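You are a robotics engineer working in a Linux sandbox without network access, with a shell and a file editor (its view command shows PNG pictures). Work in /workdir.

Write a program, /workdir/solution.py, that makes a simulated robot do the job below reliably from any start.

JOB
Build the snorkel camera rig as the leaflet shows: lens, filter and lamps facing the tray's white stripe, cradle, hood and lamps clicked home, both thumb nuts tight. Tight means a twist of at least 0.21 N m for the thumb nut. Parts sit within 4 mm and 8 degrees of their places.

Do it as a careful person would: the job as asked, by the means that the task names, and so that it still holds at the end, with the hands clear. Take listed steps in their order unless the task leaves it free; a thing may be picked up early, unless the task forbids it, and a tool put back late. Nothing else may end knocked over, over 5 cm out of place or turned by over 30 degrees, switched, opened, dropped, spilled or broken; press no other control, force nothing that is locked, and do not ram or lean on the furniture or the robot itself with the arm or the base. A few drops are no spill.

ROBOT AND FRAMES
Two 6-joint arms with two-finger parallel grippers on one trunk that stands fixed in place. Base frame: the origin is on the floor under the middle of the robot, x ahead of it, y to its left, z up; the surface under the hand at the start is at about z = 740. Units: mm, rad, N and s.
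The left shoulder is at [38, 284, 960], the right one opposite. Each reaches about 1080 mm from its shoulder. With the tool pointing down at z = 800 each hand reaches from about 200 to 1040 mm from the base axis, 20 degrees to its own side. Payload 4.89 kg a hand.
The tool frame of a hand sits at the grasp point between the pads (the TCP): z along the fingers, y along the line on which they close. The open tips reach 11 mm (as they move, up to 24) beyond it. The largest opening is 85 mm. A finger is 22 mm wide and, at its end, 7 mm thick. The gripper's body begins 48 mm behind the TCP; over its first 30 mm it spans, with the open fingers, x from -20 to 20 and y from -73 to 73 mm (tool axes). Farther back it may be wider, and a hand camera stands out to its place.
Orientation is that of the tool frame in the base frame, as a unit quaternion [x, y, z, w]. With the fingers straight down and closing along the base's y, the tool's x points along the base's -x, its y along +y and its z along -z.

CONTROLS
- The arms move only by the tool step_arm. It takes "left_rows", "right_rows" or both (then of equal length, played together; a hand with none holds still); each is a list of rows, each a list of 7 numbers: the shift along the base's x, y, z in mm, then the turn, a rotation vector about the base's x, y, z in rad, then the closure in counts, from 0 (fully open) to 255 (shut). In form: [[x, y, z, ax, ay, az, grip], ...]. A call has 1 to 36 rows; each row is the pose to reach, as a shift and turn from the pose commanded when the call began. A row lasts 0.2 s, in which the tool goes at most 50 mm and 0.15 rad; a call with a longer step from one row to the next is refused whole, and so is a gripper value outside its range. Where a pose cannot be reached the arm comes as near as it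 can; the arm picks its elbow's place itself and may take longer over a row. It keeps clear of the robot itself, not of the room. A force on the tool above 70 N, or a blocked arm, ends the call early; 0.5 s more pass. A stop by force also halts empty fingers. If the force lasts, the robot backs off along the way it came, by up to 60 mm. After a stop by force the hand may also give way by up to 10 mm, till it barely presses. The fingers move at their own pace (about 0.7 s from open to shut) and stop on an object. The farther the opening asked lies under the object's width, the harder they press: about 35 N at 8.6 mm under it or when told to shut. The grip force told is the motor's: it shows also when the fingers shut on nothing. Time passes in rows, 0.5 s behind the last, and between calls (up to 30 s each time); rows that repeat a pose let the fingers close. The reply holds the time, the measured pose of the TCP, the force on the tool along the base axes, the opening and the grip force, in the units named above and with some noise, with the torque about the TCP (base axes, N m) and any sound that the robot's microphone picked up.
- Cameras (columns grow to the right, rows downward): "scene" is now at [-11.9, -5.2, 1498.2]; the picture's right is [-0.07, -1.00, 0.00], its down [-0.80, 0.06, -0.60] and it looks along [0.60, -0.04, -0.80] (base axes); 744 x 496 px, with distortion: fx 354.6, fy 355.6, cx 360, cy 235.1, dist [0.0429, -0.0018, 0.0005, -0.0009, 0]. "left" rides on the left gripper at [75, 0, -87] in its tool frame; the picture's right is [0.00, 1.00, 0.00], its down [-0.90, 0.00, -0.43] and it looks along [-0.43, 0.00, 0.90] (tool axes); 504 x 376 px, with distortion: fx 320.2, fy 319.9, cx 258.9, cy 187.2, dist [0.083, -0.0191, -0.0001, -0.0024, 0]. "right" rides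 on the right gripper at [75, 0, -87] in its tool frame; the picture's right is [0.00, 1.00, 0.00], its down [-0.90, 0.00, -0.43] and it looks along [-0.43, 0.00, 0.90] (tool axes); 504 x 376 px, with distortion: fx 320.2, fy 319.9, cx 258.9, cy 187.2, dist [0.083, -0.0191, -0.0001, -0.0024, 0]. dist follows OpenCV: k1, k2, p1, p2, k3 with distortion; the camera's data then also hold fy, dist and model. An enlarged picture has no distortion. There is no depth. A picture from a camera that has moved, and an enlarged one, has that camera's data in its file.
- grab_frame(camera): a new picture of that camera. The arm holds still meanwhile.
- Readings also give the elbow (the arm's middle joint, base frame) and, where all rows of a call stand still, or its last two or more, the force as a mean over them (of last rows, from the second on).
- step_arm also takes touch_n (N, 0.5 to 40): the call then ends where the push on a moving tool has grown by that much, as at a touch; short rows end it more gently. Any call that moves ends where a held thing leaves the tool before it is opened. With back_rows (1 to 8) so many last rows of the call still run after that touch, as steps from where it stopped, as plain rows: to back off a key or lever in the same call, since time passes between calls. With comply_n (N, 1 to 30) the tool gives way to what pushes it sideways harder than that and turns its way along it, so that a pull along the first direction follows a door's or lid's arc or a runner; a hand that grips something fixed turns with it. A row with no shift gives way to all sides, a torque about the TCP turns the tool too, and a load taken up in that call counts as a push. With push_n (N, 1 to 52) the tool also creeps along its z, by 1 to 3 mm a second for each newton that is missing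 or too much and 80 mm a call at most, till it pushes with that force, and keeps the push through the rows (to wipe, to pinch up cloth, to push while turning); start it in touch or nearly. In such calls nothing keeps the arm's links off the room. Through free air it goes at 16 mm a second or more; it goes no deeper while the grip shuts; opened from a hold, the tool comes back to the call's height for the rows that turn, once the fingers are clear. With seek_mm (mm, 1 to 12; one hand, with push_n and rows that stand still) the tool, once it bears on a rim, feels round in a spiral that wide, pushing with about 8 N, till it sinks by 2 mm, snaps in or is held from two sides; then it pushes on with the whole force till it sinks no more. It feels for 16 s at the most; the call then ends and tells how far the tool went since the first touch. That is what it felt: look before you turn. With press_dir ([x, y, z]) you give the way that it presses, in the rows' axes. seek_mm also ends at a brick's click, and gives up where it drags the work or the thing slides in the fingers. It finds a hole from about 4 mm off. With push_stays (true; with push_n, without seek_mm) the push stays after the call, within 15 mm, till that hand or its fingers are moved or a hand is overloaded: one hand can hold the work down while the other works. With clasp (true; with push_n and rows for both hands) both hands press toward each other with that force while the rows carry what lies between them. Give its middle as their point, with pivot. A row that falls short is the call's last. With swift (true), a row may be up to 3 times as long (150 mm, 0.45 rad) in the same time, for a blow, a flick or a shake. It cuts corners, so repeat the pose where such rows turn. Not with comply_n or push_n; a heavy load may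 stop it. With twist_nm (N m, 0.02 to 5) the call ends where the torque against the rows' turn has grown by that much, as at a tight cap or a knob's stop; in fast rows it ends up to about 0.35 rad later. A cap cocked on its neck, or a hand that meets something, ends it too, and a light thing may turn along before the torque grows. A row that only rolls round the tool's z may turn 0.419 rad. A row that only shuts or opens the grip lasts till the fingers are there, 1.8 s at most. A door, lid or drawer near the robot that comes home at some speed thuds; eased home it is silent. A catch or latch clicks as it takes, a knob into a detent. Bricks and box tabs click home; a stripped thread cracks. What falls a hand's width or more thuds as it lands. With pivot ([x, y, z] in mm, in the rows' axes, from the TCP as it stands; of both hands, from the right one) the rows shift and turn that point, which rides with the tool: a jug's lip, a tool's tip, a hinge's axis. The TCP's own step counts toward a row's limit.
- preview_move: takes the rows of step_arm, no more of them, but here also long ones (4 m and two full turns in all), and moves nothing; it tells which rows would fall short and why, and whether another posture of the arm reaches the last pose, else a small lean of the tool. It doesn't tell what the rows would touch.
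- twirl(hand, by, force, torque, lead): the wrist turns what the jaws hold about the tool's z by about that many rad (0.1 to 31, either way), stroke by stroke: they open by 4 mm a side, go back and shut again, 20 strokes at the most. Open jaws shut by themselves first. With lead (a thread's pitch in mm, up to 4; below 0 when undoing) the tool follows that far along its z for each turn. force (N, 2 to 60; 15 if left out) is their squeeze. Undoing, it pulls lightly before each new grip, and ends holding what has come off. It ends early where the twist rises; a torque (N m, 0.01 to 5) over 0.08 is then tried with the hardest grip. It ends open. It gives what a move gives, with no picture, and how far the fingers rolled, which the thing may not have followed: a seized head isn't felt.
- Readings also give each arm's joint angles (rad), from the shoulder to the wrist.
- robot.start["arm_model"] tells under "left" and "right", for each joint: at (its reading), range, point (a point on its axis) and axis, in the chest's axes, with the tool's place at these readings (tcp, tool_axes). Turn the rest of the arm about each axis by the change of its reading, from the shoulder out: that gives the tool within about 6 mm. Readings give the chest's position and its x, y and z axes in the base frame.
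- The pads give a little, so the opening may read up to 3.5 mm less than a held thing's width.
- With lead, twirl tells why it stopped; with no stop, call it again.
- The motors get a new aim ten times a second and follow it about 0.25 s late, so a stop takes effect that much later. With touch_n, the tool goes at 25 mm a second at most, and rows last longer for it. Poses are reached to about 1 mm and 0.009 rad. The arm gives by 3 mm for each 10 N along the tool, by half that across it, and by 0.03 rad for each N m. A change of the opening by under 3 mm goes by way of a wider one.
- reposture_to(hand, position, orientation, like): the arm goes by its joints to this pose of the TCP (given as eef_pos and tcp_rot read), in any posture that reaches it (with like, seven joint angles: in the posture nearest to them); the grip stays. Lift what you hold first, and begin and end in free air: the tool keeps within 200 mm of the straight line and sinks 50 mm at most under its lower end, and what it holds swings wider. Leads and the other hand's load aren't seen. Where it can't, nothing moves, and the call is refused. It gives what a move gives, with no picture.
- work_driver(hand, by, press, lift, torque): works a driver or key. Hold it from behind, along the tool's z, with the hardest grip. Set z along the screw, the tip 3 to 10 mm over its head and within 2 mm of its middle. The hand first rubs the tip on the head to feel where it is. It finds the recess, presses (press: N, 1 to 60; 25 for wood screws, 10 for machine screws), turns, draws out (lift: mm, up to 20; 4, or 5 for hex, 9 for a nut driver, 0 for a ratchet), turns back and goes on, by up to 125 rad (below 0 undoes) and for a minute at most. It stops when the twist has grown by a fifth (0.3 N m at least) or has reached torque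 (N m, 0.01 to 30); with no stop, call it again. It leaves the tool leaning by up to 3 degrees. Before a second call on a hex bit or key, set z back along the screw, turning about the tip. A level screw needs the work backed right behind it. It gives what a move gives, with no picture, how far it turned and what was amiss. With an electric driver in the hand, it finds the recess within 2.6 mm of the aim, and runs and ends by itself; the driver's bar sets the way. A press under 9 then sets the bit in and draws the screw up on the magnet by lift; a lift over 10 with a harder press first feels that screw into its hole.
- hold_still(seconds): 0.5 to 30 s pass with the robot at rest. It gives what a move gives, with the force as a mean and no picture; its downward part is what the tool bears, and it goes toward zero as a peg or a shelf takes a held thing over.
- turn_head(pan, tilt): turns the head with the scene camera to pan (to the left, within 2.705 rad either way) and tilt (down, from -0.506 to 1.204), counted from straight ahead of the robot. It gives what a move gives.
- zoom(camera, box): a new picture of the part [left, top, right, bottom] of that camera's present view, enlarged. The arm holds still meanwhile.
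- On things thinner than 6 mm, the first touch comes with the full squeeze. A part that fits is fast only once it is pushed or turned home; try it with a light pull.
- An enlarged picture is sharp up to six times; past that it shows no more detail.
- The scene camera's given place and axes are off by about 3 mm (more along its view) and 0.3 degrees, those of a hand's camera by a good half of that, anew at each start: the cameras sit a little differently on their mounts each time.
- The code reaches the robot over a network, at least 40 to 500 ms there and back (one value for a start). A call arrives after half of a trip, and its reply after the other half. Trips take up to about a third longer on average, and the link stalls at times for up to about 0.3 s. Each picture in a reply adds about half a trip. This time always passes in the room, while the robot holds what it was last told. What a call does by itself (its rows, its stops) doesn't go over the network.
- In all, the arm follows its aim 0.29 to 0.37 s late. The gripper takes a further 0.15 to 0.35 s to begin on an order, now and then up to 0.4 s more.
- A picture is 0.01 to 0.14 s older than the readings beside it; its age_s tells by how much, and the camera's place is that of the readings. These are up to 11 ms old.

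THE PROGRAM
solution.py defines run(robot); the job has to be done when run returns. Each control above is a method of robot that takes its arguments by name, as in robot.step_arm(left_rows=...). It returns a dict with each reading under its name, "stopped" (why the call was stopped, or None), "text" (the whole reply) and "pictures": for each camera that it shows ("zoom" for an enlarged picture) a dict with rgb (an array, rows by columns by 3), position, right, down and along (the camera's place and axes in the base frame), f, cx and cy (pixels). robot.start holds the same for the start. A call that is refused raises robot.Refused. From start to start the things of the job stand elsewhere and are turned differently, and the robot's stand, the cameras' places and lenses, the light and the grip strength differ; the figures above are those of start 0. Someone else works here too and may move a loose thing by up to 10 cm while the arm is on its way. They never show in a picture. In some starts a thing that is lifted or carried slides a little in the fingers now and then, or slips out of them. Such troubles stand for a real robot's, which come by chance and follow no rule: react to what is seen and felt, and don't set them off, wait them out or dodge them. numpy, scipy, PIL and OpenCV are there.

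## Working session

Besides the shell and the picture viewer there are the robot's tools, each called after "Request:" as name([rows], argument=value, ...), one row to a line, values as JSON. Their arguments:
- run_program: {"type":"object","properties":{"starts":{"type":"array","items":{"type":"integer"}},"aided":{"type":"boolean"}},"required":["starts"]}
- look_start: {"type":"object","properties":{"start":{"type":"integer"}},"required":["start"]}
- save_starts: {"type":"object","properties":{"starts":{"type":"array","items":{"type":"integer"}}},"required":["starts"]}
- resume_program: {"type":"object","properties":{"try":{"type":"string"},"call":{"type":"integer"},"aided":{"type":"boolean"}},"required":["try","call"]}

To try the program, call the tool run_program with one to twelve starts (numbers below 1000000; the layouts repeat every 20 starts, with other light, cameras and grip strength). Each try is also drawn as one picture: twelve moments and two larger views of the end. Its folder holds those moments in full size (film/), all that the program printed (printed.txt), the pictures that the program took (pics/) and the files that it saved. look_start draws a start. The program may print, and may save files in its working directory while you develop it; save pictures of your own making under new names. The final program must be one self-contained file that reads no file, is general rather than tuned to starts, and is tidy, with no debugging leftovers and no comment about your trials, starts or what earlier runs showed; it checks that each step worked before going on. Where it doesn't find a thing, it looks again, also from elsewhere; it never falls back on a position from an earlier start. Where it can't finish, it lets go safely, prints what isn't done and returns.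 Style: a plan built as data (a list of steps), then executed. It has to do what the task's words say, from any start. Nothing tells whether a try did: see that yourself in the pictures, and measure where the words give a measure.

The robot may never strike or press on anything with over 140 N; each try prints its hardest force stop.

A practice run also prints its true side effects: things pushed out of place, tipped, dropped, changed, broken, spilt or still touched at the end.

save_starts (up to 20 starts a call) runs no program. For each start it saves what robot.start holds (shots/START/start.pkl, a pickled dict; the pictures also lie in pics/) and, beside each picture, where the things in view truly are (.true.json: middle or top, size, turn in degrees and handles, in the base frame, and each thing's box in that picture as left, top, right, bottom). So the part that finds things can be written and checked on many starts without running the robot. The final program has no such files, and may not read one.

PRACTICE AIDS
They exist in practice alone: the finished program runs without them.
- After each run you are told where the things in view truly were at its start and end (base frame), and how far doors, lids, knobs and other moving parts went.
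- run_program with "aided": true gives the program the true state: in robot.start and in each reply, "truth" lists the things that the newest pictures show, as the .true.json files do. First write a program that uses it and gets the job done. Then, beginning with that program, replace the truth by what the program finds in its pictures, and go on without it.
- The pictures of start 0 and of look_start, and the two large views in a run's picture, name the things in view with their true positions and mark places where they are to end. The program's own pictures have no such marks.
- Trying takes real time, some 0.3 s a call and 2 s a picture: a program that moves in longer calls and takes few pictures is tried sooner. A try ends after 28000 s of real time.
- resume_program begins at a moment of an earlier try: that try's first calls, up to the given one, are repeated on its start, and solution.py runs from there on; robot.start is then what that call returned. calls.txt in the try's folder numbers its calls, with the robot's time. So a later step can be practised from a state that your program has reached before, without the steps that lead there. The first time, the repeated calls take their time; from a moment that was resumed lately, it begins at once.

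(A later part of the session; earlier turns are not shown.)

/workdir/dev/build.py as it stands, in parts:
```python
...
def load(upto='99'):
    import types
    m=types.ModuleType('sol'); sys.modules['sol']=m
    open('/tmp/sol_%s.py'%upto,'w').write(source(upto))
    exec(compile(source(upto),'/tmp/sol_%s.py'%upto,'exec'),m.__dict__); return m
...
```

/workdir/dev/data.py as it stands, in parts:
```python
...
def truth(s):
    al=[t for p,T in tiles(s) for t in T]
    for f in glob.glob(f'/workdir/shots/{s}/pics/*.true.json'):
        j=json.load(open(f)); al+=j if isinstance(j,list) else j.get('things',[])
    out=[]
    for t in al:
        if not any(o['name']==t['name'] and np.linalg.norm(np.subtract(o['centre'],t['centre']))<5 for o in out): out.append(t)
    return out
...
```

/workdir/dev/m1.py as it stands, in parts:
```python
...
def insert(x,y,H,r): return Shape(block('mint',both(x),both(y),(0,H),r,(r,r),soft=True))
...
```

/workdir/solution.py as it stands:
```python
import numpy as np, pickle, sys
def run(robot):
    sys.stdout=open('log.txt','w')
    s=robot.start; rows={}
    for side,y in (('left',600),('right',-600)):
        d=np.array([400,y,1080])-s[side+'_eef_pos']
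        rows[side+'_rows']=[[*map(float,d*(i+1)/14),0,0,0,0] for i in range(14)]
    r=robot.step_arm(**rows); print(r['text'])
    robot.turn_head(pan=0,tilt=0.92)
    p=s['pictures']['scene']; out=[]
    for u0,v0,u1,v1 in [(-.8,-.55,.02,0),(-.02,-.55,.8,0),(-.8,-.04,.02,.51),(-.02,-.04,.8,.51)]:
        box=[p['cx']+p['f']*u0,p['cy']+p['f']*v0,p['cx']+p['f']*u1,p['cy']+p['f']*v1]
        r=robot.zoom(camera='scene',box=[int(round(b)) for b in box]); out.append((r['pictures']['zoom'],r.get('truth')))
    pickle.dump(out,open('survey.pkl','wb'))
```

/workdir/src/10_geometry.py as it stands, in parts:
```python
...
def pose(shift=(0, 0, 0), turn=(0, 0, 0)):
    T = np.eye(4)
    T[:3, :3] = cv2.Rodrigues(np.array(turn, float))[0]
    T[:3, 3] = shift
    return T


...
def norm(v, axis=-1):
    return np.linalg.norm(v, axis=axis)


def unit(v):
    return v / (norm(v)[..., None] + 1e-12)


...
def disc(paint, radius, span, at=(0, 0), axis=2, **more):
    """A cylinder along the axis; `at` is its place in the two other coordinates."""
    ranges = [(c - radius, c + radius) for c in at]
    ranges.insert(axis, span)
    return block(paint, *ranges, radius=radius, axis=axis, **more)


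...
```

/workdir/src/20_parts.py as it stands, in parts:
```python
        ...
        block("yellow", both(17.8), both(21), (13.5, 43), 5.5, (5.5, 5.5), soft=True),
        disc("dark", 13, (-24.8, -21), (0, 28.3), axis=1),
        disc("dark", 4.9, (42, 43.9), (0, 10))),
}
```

View /workdir/start0/pics/000_scene.png

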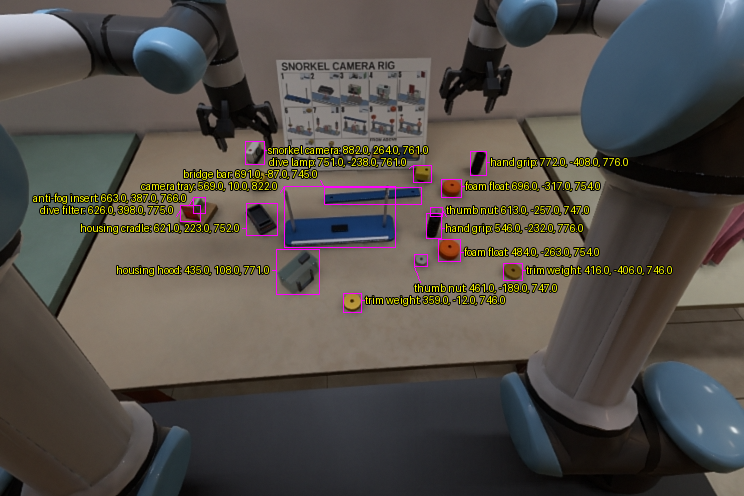

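```bash
cd /workdir; export OMP_NUM_THREADS=1 OPENBLAS_NUM_THREADS=1; (python dev/p4.py "range(10,20)" > /tmp/b.txt &) ; python dev/p4.py "range(0,10)"; sleep 5; cat /tmp/b.txt; cat runs/010_start0/solution.py | tail -50; head -60 runs/014_start0/log.txt
```

```text
0  lea 1.4/0.6 tra 1.4/0.8 bar 1.8/0.8 sta 1.8/0.7 hoo 1.6/0.6 cra 1.6/0.6 A-180 cam 1.5/0.3 D910 A-158 lam 1.7/0.7 lam 1.4/0.4 D474 A7 flo 1.9/0.8 flo 1.9/0.7 wei 1.9/0.8 wei 1.8/0.8 gri 1.8/0.8 gri 1.7/0.8 nut 1.8/0.2 D641 nut 1.4/0.7 11s
1  lea 1.4/0.5 tra 1.7/0.8 bar 1.6/0.8 sta 1.8/0.7 hoo 1.7/0.5 cra 1.8/0.6 A180 cam 1.3/0.4 D528 A138 lam 1.7/0.7 D715 A-92 lam 1.6/0.7 flo 1.9/0.8 flo 1.9/0.8 wei 1.8/0.8 wei 1.6/0.7 gri 1.8/0.7 gri 1.7/0.7 nut 1.3/0.7 nut 1.2/0.7 5s
2  lea 1.2/0.5 tra 1.2/0.6 A-180 bar 1.7/0.8 D15 sta 1.5/0.7 hoo 1.8/0.6 cra 1.7/0.7 cam 1.3/0.3 D548 A-122 lam 1.8/0.7 D651 A-153 lam 1.6/0.7 flo 1.9/0.8 flo 1.9/0.8 wei 1.9/0.8 wei 1.9/0.8 gri 1.8/0.8 gri 1.9/0.8 nut 1.7/0.2 D267 nut 1.2/0.7 6s
3  lea 1.0/0.1 tra 0.0/0.1 D475 A-118 bar 1.8/0.9 sta 1.7/0.8 hoo 1.4/0.6 cra 1.7/0.6 A180 cam 1.0/0.8 lam 1.6/0.8 lam 1.3/0.4 D732 A-50 flo 1.9/0.8 flo 1.8/0.8 wei 1.8/0.8 wei 0.2/0.6 gri 1.8/0.8 gri 1.9/0.8 nut 1.9/0.3 D452 nut 1.7/0.4 D408 6s
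4  lea 0.8/0.1 tra 1.0/0.6 A180 bar 1.7/0.7 D15 sta 1.5/0.8 hoo 1.8/0.6 cra 1.4/0.7 cam 1.3/0.8 lam 1.6/0.8 lam 1.4/0.8 D657 A-63 flo 1.9/0.8 flo 1.9/0.8 wei 1.8/0.8 wei 1.8/0.8 gri 1.8/0.8 gri -0.6/0.5 D10 nut 1.9/0.4 D605 nut 1.8/0.4 D267 5s
5  lea 1.1/0.3 tra 1.2/0.4 D4 A178 bar 1.8/0.8 sta 1.9/0.7 hoo 1.5/0.6 cra 1.7/0.7 cam 1.2/0.7 lam 1.7/0.8 lam 1.7/0.7 D416 A-64 flo 1.9/0.7 flo 1.9/0.7 wei 1.8/0.8 wei 1.8/0.8 gri 1.9/0.8 gri 1.9/0.8 nut 1.8/0.2 D290 nut 1.7/0.5 D180 6s
6  lea 0.5/0.3 tra 1.1/0.8 bar 1.2/0.2 D623 sta 1.8/0.7 hoo 1.6/0.5 cra 1.6/0.7 cam 1.2/0.7 lam 1.5/0.4 A-102 lam 0.8/0.5 D746 A-115 flo 1.9/0.8 flo 1.9/0.7 wei 1.9/0.8 wei 1.8/0.7 gri 1.7/0.8 gri 1.7/0.7 nut 1.2/0.7 nut 1.2/0.7 6s
7  lea 0.6/0.3 tra 1.6/0.8 bar 1.2/0.2 D637 sta 1.6/0.8 hoo 1.7/0.5 cra 1.4/0.6 cam 1.2/0.8 lam 1.7/0.7 lam 1.4/0.7 D600 A-97 flo 1.9/0.8 flo 1.9/0.7 wei 1.9/0.8 wei 1.8/0.7 gri 1.8/0.8 gri 1.7/0.8 nut 1.2/0.6 nut 1.1/0.7 5s
8  lea 1.4/0.4 tra 1.2/0.6 A180 bar 1.3/0.6 D25 sta 1.7/0.7 hoo 1.7/0.6 cra 1.5/0.6 cam 1.1/0.7 lam 1.6/0.5 D639 A-90 lam 1.5/0.6 flo 1.9/0.8 flo 1.9/0.7 wei 1.8/0.8 wei 1.8/0.8 gri 1.7/0.7 gri 1.7/0.7 nut 1.4/0.2 D766 nut 1.1/0.7 5s
9  lea 1.2/0.2 tra 1.7/0.8 bar 1.8/0.8 sta 1.5/0.8 hoo 1.7/0.6 cra 1.8/0.7 A180 cam 1.2/0.7 lam 1.3/0.4 A-101 lam 1.3/0.4 D554 A-179 flo 1.9/0.8 flo 1.9/0.8 wei 1.8/0.8 wei 1.8/0.8 gri 1.9/0.8 gri 1.8/0.8 nut 2.0/0.3 D252 nut 1.9/0.3 D281 6s
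10  lea 0.8/0.2 tra 1.4/0.8 bar 1.7/0.8 sta 1.7/0.8 hoo 1.7/0.6 cra 1.1/0.6 D11 A-180 cam 1.0/0.8 lam 1.5/0.4 D5 A-87 lam 1.5/0.4 D618 A-114 flo 1.9/0.7 flo 1.9/0.8 wei 1.8/0.7 wei 1.8/0.8 gri 1.8/0.8 gri 1.8/0.8 nut 1.9/0.4 D492 nut 1.6/0.5 D307 10s
11  lea 1.2/0.3 tra 1.4/0.8 bar 1.5/0.7 D14 sta 1.7/0.8 hoo 1.6/0.6 cra 1.6/0.7 cam 1.1/0.7 lam 1.5/0.3 D587 A-84 lam 1.3/0.3 A-106 flo 1.9/0.8 flo 1.9/0.7 wei 1.8/0.8 wei 1.7/0.7 gri 1.7/0.8 gri 1.7/0.7 nut 1.0/0.7 nut 1.2/0.2 D356 6s
12  lea 0.9/0.1 tra 1.1/0.7 A-180 bar 1.7/0.7 sta 1.7/0.8 hoo 1.8/0.6 cra 1.7/0.7 cam 1.3/0.7 lam 1.3/0.3 D5 A106 lam 1.0/0.6 D659 A89 flo 1.9/0.7 flo 1.8/0.7 wei 1.8/0.8 wei 1.8/0.8 gri 1.7/0.8 gri 1.8/0.8 nut 2.0/0.2 D483 nut 2.0/0.3 D378 5s
13  lea 1.3/0.4 tra 1.4/0.8 bar 1.8/0.8 sta 1.8/0.7 hoo 1.9/0.6 cra 1.6/0.7 cam 0.9/0.8 lam 1.3/0.4 D3 A-90 lam 1.1/0.7 D735 A155 flo 1.9/0.8 flo 1.6/0.7 wei 1.9/0.8 wei 1.8/0.8 gri 1.8/0.8 gri 1.9/0.8 nut 1.3/0.7 nut 1.2/0.7 6s
14  lea 1.4/0.6 tra 1.1/0.7 A-180 bar 1.7/0.8 sta 1.7/0.7 hoo 1.8/0.6 cra 1.5/0.7 cam 0.9/0.8 lam 1.7/0.8 D502 A122 lam 1.1/0.6 A-177 flo 1.9/0.8 flo 1.9/0.7 wei 1.9/0.8 wei 1.8/0.7 gri 1.8/0.8 gri 1.8/0.8 nut 1.2/0.7 nut 1.0/0.7 5s
15  lea 1.4/0.7 tra 1.7/0.8 bar 1.8/0.8 sta 1.5/0.8 hoo 1.8/0.6 cra 1.7/0.7 A-179 cam 1.5/0.4 D931 A-36 lam 1.6/0.5 A-179 lam 1.6/0.6 D569 A137 flo 1.9/0.8 flo 1.2/0.7 wei 1.9/0.8 wei 1.8/0.8 gri 1.7/0.8 gri 1.4/0.8 nut 1.9/0.3 D803 nut 1.3/0.7 7s
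16  lea 1.3/0.3 tra 1.1/0.3 D42 A-179 bar 2.0/0.6 D88 sta 1.6/0.8 hoo 1.2/0.4 A180 cra 1.5/0.7 cam 1.1/0.3 D769 A65 lam 1.7/0.7 lam 1.3/0.6 D609 A-19 flo 1.9/0.8 flo 1.9/0.7 wei 1.9/0.8 wei 1.7/0.7 gri 1.8/0.7 gri 1.6/0.7 nut 1.3/0.7 nut 1.3/0.6 5s
17  lea 0.3/0.2 tra 1.7/0.8 bar 1.8/0.8 sta 1.6/0.7 hoo 1.9/0.6 cra 1.7/0.7 A180 cam 1.1/0.8 lam 1.7/0.8 lam 1.2/0.7 flo 1.9/0.7 flo 1.1/0.8 wei 1.9/0.8 wei 1.9/0.8 gri 1.8/0.8 gri 1.9/0.8 nut 1.4/0.2 D782 nut 1.1/0.7 5s
18  lea 1.4/0.7 tra 1.7/0.8 bar 1.8/0.8 sta 1.7/0.8 hoo 1.8/0.6 cra 1.6/0.7 cam 1.5/0.4 D821 A128 lam 1.7/0.8 lam 1.3/0.8 D840 A-130 flo 1.9/0.8 flo 1.9/0.8 wei 1.8/0.8 wei 1.8/0.7 gri 1.8/0.8 gri 1.8/0.8 nut 1.8/0.2 D636 nut 1.4/0.7 6s
19  lea 0.4/0.2 tra 1.2/0.8 bar 1.9/0.8 sta 1.8/0.7 hoo 1.5/0.6 cra 1.5/0.7 cam 1.0/0.8 lam 1.7/0.8 D476 A55 lam 1.7/0.4 D4 A91 flo 1.9/0.7 flo 1.7/0.7 wei 1.9/0.8 wei 1.8/0.8 gri 1.8/0.8 gri 1.7/0.7 nut 1.3/0.6 nut 1.1/0.7 6s
    last=None
    def __init__(s,robot,side,g=0): s.r=robot; s.side=side; H.last=robot.start; s.g=g
    @property
    def p(s): return np.array(H.last[s.side+'_eef_pos'])
    @property
    def R(s): return Rot.from_quat(H.last[s.side+'_tcp_rot']).as_matrix()
    def log(s,tag):
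        l=H.last; ex={k:v for k,v in l.items() if not(k.startswith(('left_','right_','chest','head')) or 'joints allow' in k or k in('text','clock','pictures','truth','stopped'))}
        print(tag,s.p,'F',l[s.side+'_ft_force'],'T',l[s.side+'_ft_torque'],'w',l[s.side+'_gripper_width'],l[s.side+'_grip_force'],l['stopped'],ex or '',l['clock'],flush=True)
    def go(s,p,R=None,g=None,step=45,hold=0,tag=None,**kw):
        p=np.array(p,float); R=s.R if R is None else R; g=s.g if g is None else g
        d=p-s.p; rv=Rot.from_matrix(R@s.R.T).as_rotvec()
        n=int(max(1,np.ceil(np.linalg.norm(d)/step),np.ceil(np.linalg.norm(rv)/0.14)))
        rows=[[*map(float,d*(i+1)/n),*map(float,rv*(i+1)/n),g] for i in range(n)]; rows+=[rows[-1]]*hold
        H.last=s.r.step_arm(**{s.side+'_rows':rows},**kw); s.g=g
        if tag or H.last['stopped']: s.log(tag)
    def servo(s,p,R,tag='servo'):
        for i in range(6):
            e=s.p-p
            if np.linalg.norm(e[:2])<.45 and abs(e[2])<1: break
            s.go(p,R)
        print(' ',tag,i,(s.p-p).round(1),Rot.from_matrix(s.R@R.T).as_rotvec().round(3))
    def pic(s): s.r.zoom(camera=s.side,box=[110,100,410,324])
    def pick(s,xy,floor,w,yaw,tilt=0,off=0,clear=8,Z=990):
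        R=toolR(yaw,tilt); t=np.radians(abs(tilt)); sh=11*np.cos(t)*(1-abs(tilt)/45); h=Rz(np.radians(yaw))@[-1,0,0]
        p=np.array([*xy,740+floor])+h*(sh+off)-R@[11,0,tip(w)]
        s.go([*s.p[:2],Z]); s.go([*p[:2],Z],R,g=G(w+2*clear)); s.go(p+[0,0,35],R); s.servo(p+[0,0,35],R); s.go(p,R,step=8,touch_n=8,tag='down'); s.servo(p,R)
        s.go(s.p,R,g=255,tag='shut'); s.rel=s.R.T@(np.array([*xy,740])-s.p); s.w=w
        s.go(s.p+[0,0,60],R,step=20,hold=3,tag='lift'); s.pic(); s.go([*s.p[:2],Z],R)
    def over(s,xy,entry,yaw,tilt=0,Z=990):
        R=toolR(yaw,tilt); s.base=np.array([*xy,740])-R@s.rel; s.Rp=R
        s.go([*s.base[:2],Z],R); s.go(s.base+[0,0,entry+4],R,step=25); s.servo(s.base+[0,0,entry+4],R); s.pic()
    def down(s,z,n=6,step=4,**kw):
        s.go(s.base+[0,0,z],s.Rp,step=step,touch_n=n,tag='insert',**kw); print('   z',(s.p-s.base).round(1))
    def press(s,n):
        H.last=s.r.step_arm(**{s.side+'_rows':[[0,0,0,0,0,0,s.g]]*10},push_n=n); s.log('press %g'%n); print('   z',(s.p-s.base).round(1))
    def release(s,clear=4,Z=990):
        s.go(s.p,g=G(s.w+2*clear),tag='open'); s.go(s.p+[0,0,50],step=15); s.pic(); s.go([*s.p[:2],Z])
def tray(x,y): return (569.3+y,10-x)
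def run(robot):
    sys.stdout=open('log.txt','w')
    R=H(robot,'right',255)
    z0=R.p[2]-136.2
    H.last=robot.step_arm(right_rows=[[0,0,0,0,0,0,255]]*3,push_n=6,seek_mm=2,press_dir=[0,0,-1]); R.log('z %.1f'%(R.p[2]-z0)); print(H.last['text'])
    R.pic()
    H.last=robot.step_arm(right_rows=[[0,0,-(R.p[2]-z0-10)*(i+1)/30,0,0,0,255] for i in range(30)],touch_n=6,comply_n=2); R.log('z %.1f'%(R.p[2]-z0)); print(H.last['text'])
    R.pic()
    R.w=41; R.release()
    print('WEIGHT'); R.pick((277,0),1.5,41,100,-39)
    R.over(tray(118,0),164,45,-39); R.down(145); R.pic(); R.down(10,step=5);  R.pic()
seek [ 564.5 -113.2  821.7] F [0.5, -1.0, -2.1] T [-0.01, 0.01, 0.01] w 39.9 34.4 None  337.5
   z [-0.5  0.  55.7]
lower [ 564.6 -113.3  779.7] F [-1.0, 0.6, 0.9] T [-0.03, -0.01, -0.02] w 39.9 34.6 stopped in row 8 (right hand): the force on the tool changed by as much as was asked; the commanded pose now lies on the row's line, as far along as the tool got {'stopped in row 8 (right hand)': "the force on the tool changed by as much as was asked; the commanded pose now lies on the row's line, as far along as the tool got"} 340.2
   z [-0.4 -0.1 13.7] [-0.001 -0.001  0.   ]
open [ 564.6 -113.3  779.6] F [-0.6, -0.3, -0.1] T [0.0, 0.0, -0.01] w 49.6 0.0 None  341.7
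GRIP
  servo 0 [-0.1 -0.   0.1] [0.001 0.002 0.002]
down [ 540.8 -236.6  811.3] F [0.1, 0.3, -0.3] T [-0.03, -0.03, -0.03] w 44.4 0.1 None  351.7
  servo 2 [0.1 0.4 0.6] [-0.007 -0.005 -0.006]
shut [ 540.6 -236.9  812.1] F [-0.2, 0.6, 0.7] T [-0.02, 0.0, -0.01] w 28.4 35.5 None  355.8
lift [ 540.1 -236.8  871. ] F [-0.8, 0.4, -0.5] T [-0.03, 0.01, 0.0] w 28.4 34.7 None  357.8
  servo 3 [ 0.2  0.1 -0.6] [ 0.004 -0.001 -0.003]
lower [ 564.2 -112.6  838.2] F [0.1, 0.2, 0.0] T [0.01, 0.01, 0.0] w 28.4 35.0 stopped in row 28 (right hand): the force on the tool changed by as much as was asked; the commanded pose now lies on the row's line, as far along as the tool got {'stopped in row 28 (right hand)': "the force on the tool changed by as much as was asked; the commanded pose now lies on the row's line, as far along as the tool got"} 372.7
   z [-0.   0.7 26.1] [ 0.004 -0.002 -0.001]
open [ 564.2 -112.5  838.2] F [0.3, -0.5, 0.4] T [-0.01, 0.02, -0.01] w 35.9 0.0 None  374.1
GRIP
  servo 4 [-0.3 -0.3  0.3] [-0.003 -0.    -0.003]
down [ 764.3 -407.7  812.1] F [-0.2, -1.1, 0.3] T [0.0, -0.01, 0.03] w 43.9 0.0 None  389.5
  servo 0 [-0.1  0.3  0.7] [-0.003 -0.    -0.003]
shut [ 764.2 -408.2  812. ] F [-0.4, -0.2, -0.1] T [-0.01, -0.03, -0.04] w 27.7 34.9 None  391.1
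lift [ 763.4 -407.1  872.1] F [0.1, -0.2, -0.5] T [-0.02, 0.0, 0.01] w 27.7 34.7 None  393.2
  servo 5 [-0.3  0.2  0.5] [-0.    -0.003 -0.005]
lower [561.4 126.8 948. ] F [0.5, -0.1, 1.5] T [0.04, 0.01, 0.0] w 27.7 34.8 stopped in row 9 (right hand): the force on the tool changed by as much as was asked; the commanded pose now lies on the row's line, as far along as the tool got {'stopped in row 9 (right hand)': "the force on the tool changed by as much as was asked; the commanded pose now lies on the row's line, as far along as the tool got"} 407.6
   z [-2.00e-01  1.00e-01  1.36e+02] [-0.    -0.005 -0.005]
seek [561.  127.5 879.7] F [0.3, 0.3, 0.4] T [0.02, -0.03, -0.05] w 27.7 34.7 None {'the right tool went since the first touch': [-0.2, 0.8, -68.2]} 419.2
   z [-0.6  0.8 67.7]
lower [560.9 127.6 838.1] F [-0.4, -0.3, 0.7] T [0.09, -0.06, -0.01] w 27.7 34.7 stopped in row 8 (right hand): the force on the tool changed by as much as was asked; the commanded pose now lies on the row's line, as far along as the tool got {'stopped in row 8 (right hand)': "the force on the tool changed by as much as was asked; the commanded pose now lies on the row's line, as far along as the tool got"} 421.9
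   z [-0.7  0.9 26.1] [-0.009 -0.005 -0.01 ]
open [560.9 127.5 838.1] F [-0.1, 0.1, 0.1] T [0.01, 0.01, 0.01] w 36.8 0.1 None  423.4
BAR
  servo 3 [0.  0.2 0.2] [-0.007 -0.004  0.005]
down [689.4 -44.5 766. ] F [0.5, 0.2, 0.3] T [0.02, 0.0, 0.0] w 43.5 0.1 None  438.5
  servo 5 [ 0.2 -0.5  0.1] [ 0.    -0.006  0.005]
shut [689.5 -45.5 765.4] F [0.6, 0.3, 0.1] T [-0.01, -0.01, -0.02] w 28.2 34.2 None  446.4
lift [689.2 -44.8 825.5] F [0.1, -0.4, -2.0] T [0.1, 0.01, 0.0] w 28.2 34.9 None  448.5
  servo 1 [ 0.1  0.1 -0.4] [-0.003  0.006  0.008]
lower [568.9  51.5 901.1] F [-0.3, 0.2, -3.3] T [0.06, 0.01, -0.04] w 28.2 34.8 stopped in row 9 (right hand): the force on the tool changed by as much as was asked; the commanded pose now lies on the row's line, as far along as the tool got {'stopped in row 9 (right hand)': "the force on the tool changed by as much as was asked; the commanded pose now lies on the row's line, as far along as the tool got"} 457.4
   z [ -0.3  -0.  135.7] [-0.003  0.006  0.006]
seek [569.6  52.  863.5] F [-0.3, 0.9, -1.7] T [0.03, -0.02, -0.02] w 28.2 35.1 stopped in row 3 (right hand): it sank and bears again, or is held from two sides; the commanded pose is now the measured one {'the right tool went since the first touch': [0.0, 0.2, -32.7], 'stopped in row 3 (right hand)': 'it sank and bears again, or is held from two sides; the commanded pose is now the measured one'} 463.4
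   z [ 0.4  0.5 98.1]
lower [569.7  52.  863.6] F [-0.1, -0.1, -1.4] T [0.05, -0.02, -0.04] w 28.2 35.3 stopped in row 1 (right hand): the force on the tool changed by as much as was asked; the commanded pose now lies on the row's line, as far along as the tool got {'stopped in row 1 (right hand)': "the force on the tool changed by as much as was asked; the commanded pose now lies on the row's line, as far along as the tool got"} 464.6
   z [ 0.5  0.5 98.2] [-0.004  0.007  0.003]
open [569.8  52.  863.8] F [0.2, -0.7, 0.2] T [-0.01, -0.03, 0.0] w 36.3 0.0 None  466.1
FLOAT
  servo 3 [ 0.1  0.3 -0.1] [-0.006 -0.008  0.   ]
down [ 483.5 -262.8  770.1] F [0.0, 0.1, 0.5] T [-0.01, 0.01, 0.03] w 67.6 0.1 None  480.8
  servo 5 [ 0.1  0.  -0. ] [-0.002 -0.004  0.   ]
shut [ 484.5 -263.6  769.1] F [-0.2, -0.1, -0.7] T [0.0, 0.03, 0.0] w 52.1 34.6 None  488.1
lift [ 483.4 -263.4  828.4] F [-0.5, -0.2, -0.4] T [0.01, 0.03, 0.0] w 52.1 34.7 None  490.1
  servo 5 [ 0.4  0.3 -0.2] [ 0.004  0.    -0.002]
lower [ 570.2 -108.2  877.1] F [1.0, 0.1, 1.5] T [-0.05, 0.01, -0.02] w 52.1 34.3 stopped in row 12 (right hand): the force on the tool changed by as much as was asked; the commanded pose now lies on the row's line, as far along as the tool got {'stopped in row 12 (right hand)': "the force on the tool changed by as much as was asked; the commanded pose now lies on the row's line, as far along as the tool got"} 505.3
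   z [  0.6   0.4 108. ] [ 0.002  0.    -0.002]
open [ 570.2 -108.2  877.1] F [0.9, -0.3, -0.3] T [0.01, 0.0, 0.0] w 59.0 0.0 None  507.0
FLOAT
  servo 4 [0.3 0.3 0.6] [ 0.006 -0.002 -0.004]
down [ 695.5 -316.9  768.7] F [0.2, 0.5, 0.0] T [-0.01, 0.0, 0.0] w 67.6 0.1 None  521.5
  servo 5 [-0.3 -0.1  0.8] [-0.002  0.002 -0.006]
shut [ 695.7 -317.2  769.7] F [-0.4, 0.4, 0.0] T [-0.04, -0.01, -0.01] w 51.9 35.0 None  528.8
lift [ 695.4 -316.1  829.4] F [1.2, 0.8, 0.2] T [0.01, -0.02, 0.0] w 51.9 34.6 None  530.8
  servo 0 [-0.  -0.4 -0.8] [ 0.002 -0.006  0.004]
```

```bash
cd /workdir; export OMP_NUM_THREADS=1 OPENBLAS_NUM_THREADS=1; python - <<'E'
import pickle,sys,numpy as np
sys.path.insert(0,'dev'); from data import *
s=pickle.load(open('shots/0/start.pkl','rb'))
print([k for k in s])
for side in('left','right'):
    a=s['arm_model'][side]
    print(side,a if not isinstance(a,dict) else '')
    if isinstance(a,dict):
        for k,v in a.items():
            if isinstance(v,list) and isinstance(v[0],dict):
                for j in v: print('  ',j)
            else: print(' ',k,v)
print([[t['centre'][2] for t in truth(i) if t['name']=='bridge bar'] for i in range(20)])
print(truth(0)[0])
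print([pickle.load(open(f'shots/{i}/start.pkl','rb'))['chest position'] for i in range(0,20,3)])
E
head -c 1200 runs/014_start0/calls.txt; tail -c 2500 runs/012_start0/log.txt
```

```text
['stopped', 'text', 'clock', 'left_eef_pos', 'left_tcp_rot', 'left_ft_force', 'left_ft_torque', 'left_gripper_width', 'left_grip_force', 'left_joint angles', 'left_elbow', 'right_eef_pos', 'right_tcp_rot', 'right_ft_force', 'right_ft_torque', 'right_gripper_width', 'right_grip_force', 'right_joint angles', 'right_elbow', 'chest position', 'chest axes', 'head pan, tilt', 'pictures', 'arm_model']
left 
  at [0.15708, 0.26267, 0.0, 1.63485, 1.89752, 1.5708, 0.15743]
  range [[-2.96706, 2.96706], [-1.65806, 1.95477], [0.0, 0.0], [0.03491, 2.86234], [-1.15192, 4.76475], [-2.96706, 2.96706], [-3.05433, 3.05433]]
  point [[60.0, 420.0, 0.0], [38.4, 283.7, 0.0], [38.4, 283.7, 0.0], [167.9, 395.8, 410.4], [534.6, 337.8, 284.7], [514.7, 212.3, 284.7], [613.5, 196.7, 184.7]]
  axis [[0.0, 0.0, -1.0], [0.1564, 0.9877, 0.0], [0.0, 0.0, 0.0], [0.1564, 0.9877, 0.0], [-0.1564, -0.9877, 0.0], [0.9877, -0.1564, 0.0], [0.0, 0.0001, 1.0]]
  slides [False, False, False, False, False, False, False]
  tcp [613.5, 196.7, 42.6]
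  tool_axes [[-1.0, -0.0004, 0.0], [-0.0004, 1.0, -0.0001], [0.0, -0.0001, -1.0]]
right 
  at [-0.03142, 0.39654, 0.0, 1.44042, 1.83713, 1.57097, -0.03194]
  range [[-2.96706, 2.96706], [-1.65806, 1.95477], [0.0, 0.0], [0.03491, 2.86234], [-1.15192, 4.76475], [-2.96706, 2.96706], [-3.05433, 3.05433]]
  point [[60.0, -420.0, 0.0], [64.4, -282.1, 0.0], [64.4, -282.1, 0.0], [224.3, -418.2, 392.0], [602.3, -430.1, 288.9], [606.3, -303.1, 288.9], [706.2, -306.3, 188.9]]
  axis [[0.0, 0.0, 1.0], [0.0315, 0.9995, 0.0], [0.0, 0.0, 0.0], [0.0315, 0.9995, 0.0], [-0.0315, -0.9995, 0.0], [-0.9995, 0.0315, -0.0001], [0.0001, -0.0002, -1.0]]
  slides [False, False, False, False, False, False, False]
  tcp [706.2, -306.3, 46.9]
  tool_axes [[-1.0, -0.0004, -0.0001], [-0.0004, 1.0, -0.0002], [0.0001, -0.0002, -1.0]]
[[745.0], [745.0], [745.0], [745.0], [745.0], [745.0], [745.0], [745.0], [745.0], [745.0], [745.0], [745.0], [745.0], [745.0], [745.0], [745.0], [745.0], [745.0], [745.0], [745.0]]
{'name': 'camera tray', 'centre': [569.0, 10.0, 822.0], 'size': [290.0, 84.0, 164.0], 'yaw': -90.0, 'tilt': 0, 'foot_top_z': [740.0, 904.0]}
[[-0.1, 0.1, 960.0], [-0.0, 0.2, 960.0], [0.1, -0.1, 960.0], [0.1, 0.2, 960.1], [-0.2, 0.1, 960.1], [-0.0, 0.1, 960.0], [0.1, 0.0, 959.9]]
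1 2.6 s step_arm
2 3.6 s step_arm
3 5.3 s step_arm
4 7.0 s step_arm
5 8.1 s step_arm
6 9.1 s step_arm
7 10.2 s step_arm
8 11.2 s step_arm
9 13.3 s step_arm
10 14.4 s step_arm
11 15.4 s step_arm
12 16.5 s step_arm
13 18.0 s step_arm
14 20.1 s step_arm
15 20.3 s zoom
16 22.0 s step_arm
17 24.4 s step_arm
18 26.8 s step_arm
19 27.9 s step_arm
20 28.0 s zoom
21 29.9 s step_arm
22 32.7 s step_arm
23 35.5 s step_arm
24 38.3 s step_arm
25 40.6 s step_arm
26 42.2 s step_arm
27 42.3 s zoom
28 44.1 s step_arm
29 45.1 s step_arm
30 48.0 s step_arm
31 49.5 s step_arm
32 50.6 s step_arm
33 51.6 s step_arm
34 52.7 s step_arm
35 53.6 s step_arm
36 54.7 s step_arm
37 56.9 s step_arm
38 58.8 s step_arm
39 60.8 s step_arm
40 61.0 s zoom
41 62.5 s step_arm
42 64.4 s step_arm
43 66.9 s step_arm
44 69.2 s step_arm
45 70.2 s step_arm
46 70.3 s zoom
47 72.6 s step_arm
48 74.2 s step_arm
49 75.9 s step_arm
50 76.0 s zoom
51 77.8 s step_arm
52 78.8 s step_arm
53 81.6 s step_arm
54 83.2 s step_arm
55 84.2 s step_arm
56 85.3 s step_arm
57 87.5 s step_arm
58 88.5 s step_arm
59 89.5 s step_arm
60 91.2 s step_arm
61 93.2 s step_arm
62 93.3 s zoom
63 95.1 s step_arm
64 97.9 s step_arm
65 100.1 s step_arm
66 101.0.01] w 51.9 34.6 None  504.8
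lift [ 696.3 -317.2  829.2] F [-0.4, -0.2, -0.1] T [-0.01, -0.01, 0.01] w 51.9 34.7 None  506.8
  servo 5 [0.4 0.2 0.3] [-0.004  0.002  0.002]
lower [568.8 127.2 932.5] F [-0.6, 0.8, 0.3] T [0.0, -0.02, 0.02] w 51.9 35.2 stopped in row 3 (right hand): the force on the tool changed by as much as was asked; the commanded pose now lies on the row's line, as far along as the tool got {'stopped in row 3 (right hand)': "the force on the tool changed by as much as was asked; the commanded pose now lies on the row's line, as far along as the tool got"} 521.4
   z [1.000e-01 2.000e-01 1.633e+02] [-0.004  0.004  0.002]
seek [567.8 128.4 877.3] F [-0.6, 0.5, 0.5] T [0.01, 0.0, 0.01] w 51.9 35.1 stopped in row 3 (right hand): it sank and bears again, or is held from two sides; the commanded pose is now the measured one {'the right tool went since the first touch': [-0.9, 0.9, -27.9], 'stopped in row 3 (right hand)': 'it sank and bears again, or is held from two sides; the commanded pose is now the measured one'} 531.1
   z [ -0.9   1.4 108.1]
lower [567.8 128.5 877.3] F [0.3, -0.4, 0.1] T [0.04, 0.0, -0.02] w 51.9 34.8 stopped in row 1 (right hand): the force on the tool changed by as much as was asked; the commanded pose now lies on the row's line, as far along as the tool got {'stopped in row 1 (right hand)': "the force on the tool changed by as much as was asked; the commanded pose now lies on the row's line, as far along as the tool got"} 532.3
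   z [ -0.9   1.5 108.1] [-0.006 -0.002  0.002]
open [567.8 128.5 877.3] F [-0.6, -0.1, -0.3] T [0.01, -0.02, 0.01] w 58.9 0.1 None  534.1
NUT
  servo 4 [0.2 0.4 0.1] [ 0.    -0.002  0.002]
down [ 461.  -188.5  764.9] F [0.9, 0.2, 0.0] T [0.02, 0.0, -0.01] w 45.1 0.0 None  549.0
  servo 4 [-0.2  0.3 -0.4] [ 0.    -0.002  0.002]
shut [ 460.8 -188.6  764.9] F [0.8, -0.3, 0.1] T [0.0, -0.01, -0.02] w 28.4 34.8 None  554.9
lift [ 461.1 -189.4  825.8] F [-0.3, 0.0, 0.1] T [-0.02, 0.02, -0.03] w 28.4 35.0 None  556.9
  servo 1 [-0.1 -0.2 -0.5] [0.002 0.004 0.   ]
insert [ 568.7 -107.1  927.2] F [-0.2, -2.8, 0.0] T [-0.08, 0.02, 0.01] w 28.4 34.2 stopped in row 5 (right hand): the force on the tool changed by as much as was asked; the commanded pose now lies on the row's line, as far along as the tool got {'stopped in row 5 (right hand)': "the force on the tool changed by as much as was asked; the commanded pose now lies on the row's line, as far along as the tool got"} 565.1
   z [ -0.3   0.5 162.3]
```

```bash
cd /workdir; export OMP_NUM_THREADS=1 OPENBLAS_NUM_THREADS=1
cat > src/22_arm.py <<'E'
SIDES = {"left": 1, "right": -1}
UPPER_ARM, FOREARM, WRIST_ROLL = 425.0, 392.0, 3.05


def tool_pose(place, yaw, tilt=0.0):
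    """Fingers down, the camera behind them; a tilt under zero takes the camera low and the tips ahead."""
    return pose(place, yaw * Z) @ np.diag([-1.0, 1, -1, 1]) @ pose(turn=tilt * Y)


class Posture:
    """How an arm stands for a pose of its tool."""

    def __init__(self, side, T):
        sign, along = SIDES[side], T[:3, 2]
        base, wrist = np.array([60, 420 * sign, 960]), T[:3, 3] - 242 * along
        out = wrist - base
        self.swing = np.arctan2(out[1], out[0]) + sign * np.arcsin(min(134 / norm(out[:2]), 1))
        ahead, across, _ = pose(turn=self.swing * Z)[:3, :3].T
        link = unit(np.cross(along, across))
        knuckle = wrist - 100 * link
        forward, up = (knuckle - base) @ ahead, knuckle[2] - base[2]
        span = np.hypot(forward, up)
        lean = np.arctan2(forward, up) - np.arccos(min((UPPER_ARM ** 2 + span ** 2 - FOREARM ** 2) / (2 * UPPER_ARM * span), 1))
        upper, inward = UPPER_ARM * (np.sin(lean) * ahead + np.cos(lean) * Z), -sign * across
        elbow, outer = base + 7 * inward + upper, knuckle - 127 * inward
        self.roll = np.arctan2(-T[:3, 0] @ np.cross(link, along), -T[:3, 0] @ link)
        self.spare = min(UPPER_ARM + FOREARM - span - 4, forward - 190, knuckle[0] - 190, sign * knuckle[1] + 330,
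                         150 * (WRIST_ROLL - 0.06 - abs(self.roll)))
        self.shoulder = [(base - 170 * Z, base + 30 * Z, 80), (base, base + 138 * inward, 80),
                         (base + 138 * inward, base + 138 * inward + upper, 75)]
        self.limbs = [(elbow, outer, 55), (outer - 20 * inward, knuckle, 50), (knuckle - 25 * link, wrist, 50),
                      (wrist - 25 * along, wrist + 50 * along, 48)]
E
python - <<'E'
import re
p='src/20_parts.py'; s=open(p).read()
s=s.replace('''        disc("dark", 13, (-24.8, -21), (0, 28.3), axis=1),
''','''        disc("dark", 13, (-24.8, -21), (0, 28.3), axis=1),
        disc("white", 10.8, (-25, -24), (0, 28.3), axis=1),
''')
open(p,'w').write(s)
import sys,pickle,numpy as np; sys.path.insert(0,'dev'); import build
m=build.load('22')
from scipy.spatial.transform import Rotation as R
for i in (0,3,7):
  s=pickle.load(open(f'shots/{i}/start.pkl','rb'))
  for side in m.SIDES:
    T=m.pose(s[side+'_eef_pos'],R.from_quat(s[side+'_tcp_rot']).as_rotvec()); P=m.Posture(side,T)
    print(side,round(P.swing,3),round(P.roll,3),round(P.spare),P.limbs[0][0].round(),s[side+'_elbow'],s[side+'_joint angles'])
E
python dev/p4.py "[3,4,6,17]"
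```

```text
left -0.157 0.157 254 [ 168.  396. 1370.] [168.2, 396.2, 1367.2] [0.157, 0.262, 0.0, 1.635, 1.897, 1.571, 0.157]
right -0.031 0.031 198 [ 224. -418. 1352.] [222.8, -417.7, 1351.6] [-0.031, 0.396, 0.0, 1.44, 1.838, 1.571, -0.031]
left -0.294 0.294 189 [ 186.  375. 1363.] [187.1, 374.3, 1365.5] [0.295, 0.321, 0.0, 1.405, 1.726, 1.571, 0.295]
right -0.285 0.285 265 [ 139. -436. 1377.] [138.8, -434.8, 1378.8] [-0.286, 0.188, 0.0, 1.674, 1.862, 1.571, -0.286]
left -0.09 0.092 233 [  95.  410. 1383.] [94.2, 410.4, 1382.8] [0.091, 0.086, 0.0, 1.653, 1.738, 1.571, 0.091]
right -0.111 0.113 216 [ 181. -426. 1367.] [180.6, -426.3, 1363.1] [-0.112, 0.29, 0.0, 1.503, 1.792, 1.574, -0.113]
3  lea 1.0/0.1 tra 0.0/0.1 D475 A-118 bar 1.8/0.9 sta 1.7/0.8 hoo 1.4/0.6 cra 1.7/0.6 A180 cam 1.0/0.8 lam 1.7/0.8 lam 1.3/0.7 D736 A-142 flo 1.9/0.8 flo 1.8/0.8 wei 1.8/0.8 wei 0.2/0.6 gri 1.8/0.8 gri 1.9/0.8 nut 1.9/0.3 D452 nut 1.7/0.4 D408 9s
4  lea 0.8/0.1 tra 1.0/0.6 A180 bar 1.7/0.7 D15 sta 1.5/0.8 hoo 1.8/0.6 cra 1.4/0.7 cam 1.3/0.8 lam 1.5/0.7 lam 1.4/0.8 D657 A-64 flo 1.9/0.8 flo 1.9/0.8 wei 1.8/0.8 wei 1.8/0.8 gri 1.8/0.8 gri -0.6/0.5 D10 nut 1.9/0.4 D605 nut 1.8/0.4 D267 5s
6  lea 0.5/0.3 tra 1.1/0.8 bar 1.2/0.2 D623 sta 1.8/0.7 hoo 1.6/0.5 cra 1.6/0.7 cam 1.2/0.7 lam 1.5/0.4 A-102 lam 0.5/0.4 D742 A155 flo 1.9/0.8 flo 1.9/0.7 wei 1.9/0.8 wei 1.8/0.7 gri 1.7/0.8 gri 1.7/0.7 nut 1.2/0.7 nut 1.2/0.7 5s
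17  lea 0.3/0.2 tra 1.7/0.8 bar 1.8/0.8 sta 1.6/0.7 hoo 1.9/0.6 cra 1.7/0.7 A180 cam 1.1/0.8 lam 1.6/0.8 lam 1.3/0.7 flo 1.9/0.7 flo 1.1/0.8 wei 1.9/0.8 wei 1.9/0.8 gri 1.8/0.8 gri 1.9/0.8 nut 1.4/0.2 D782 nut 1.1/0.7 4s
```

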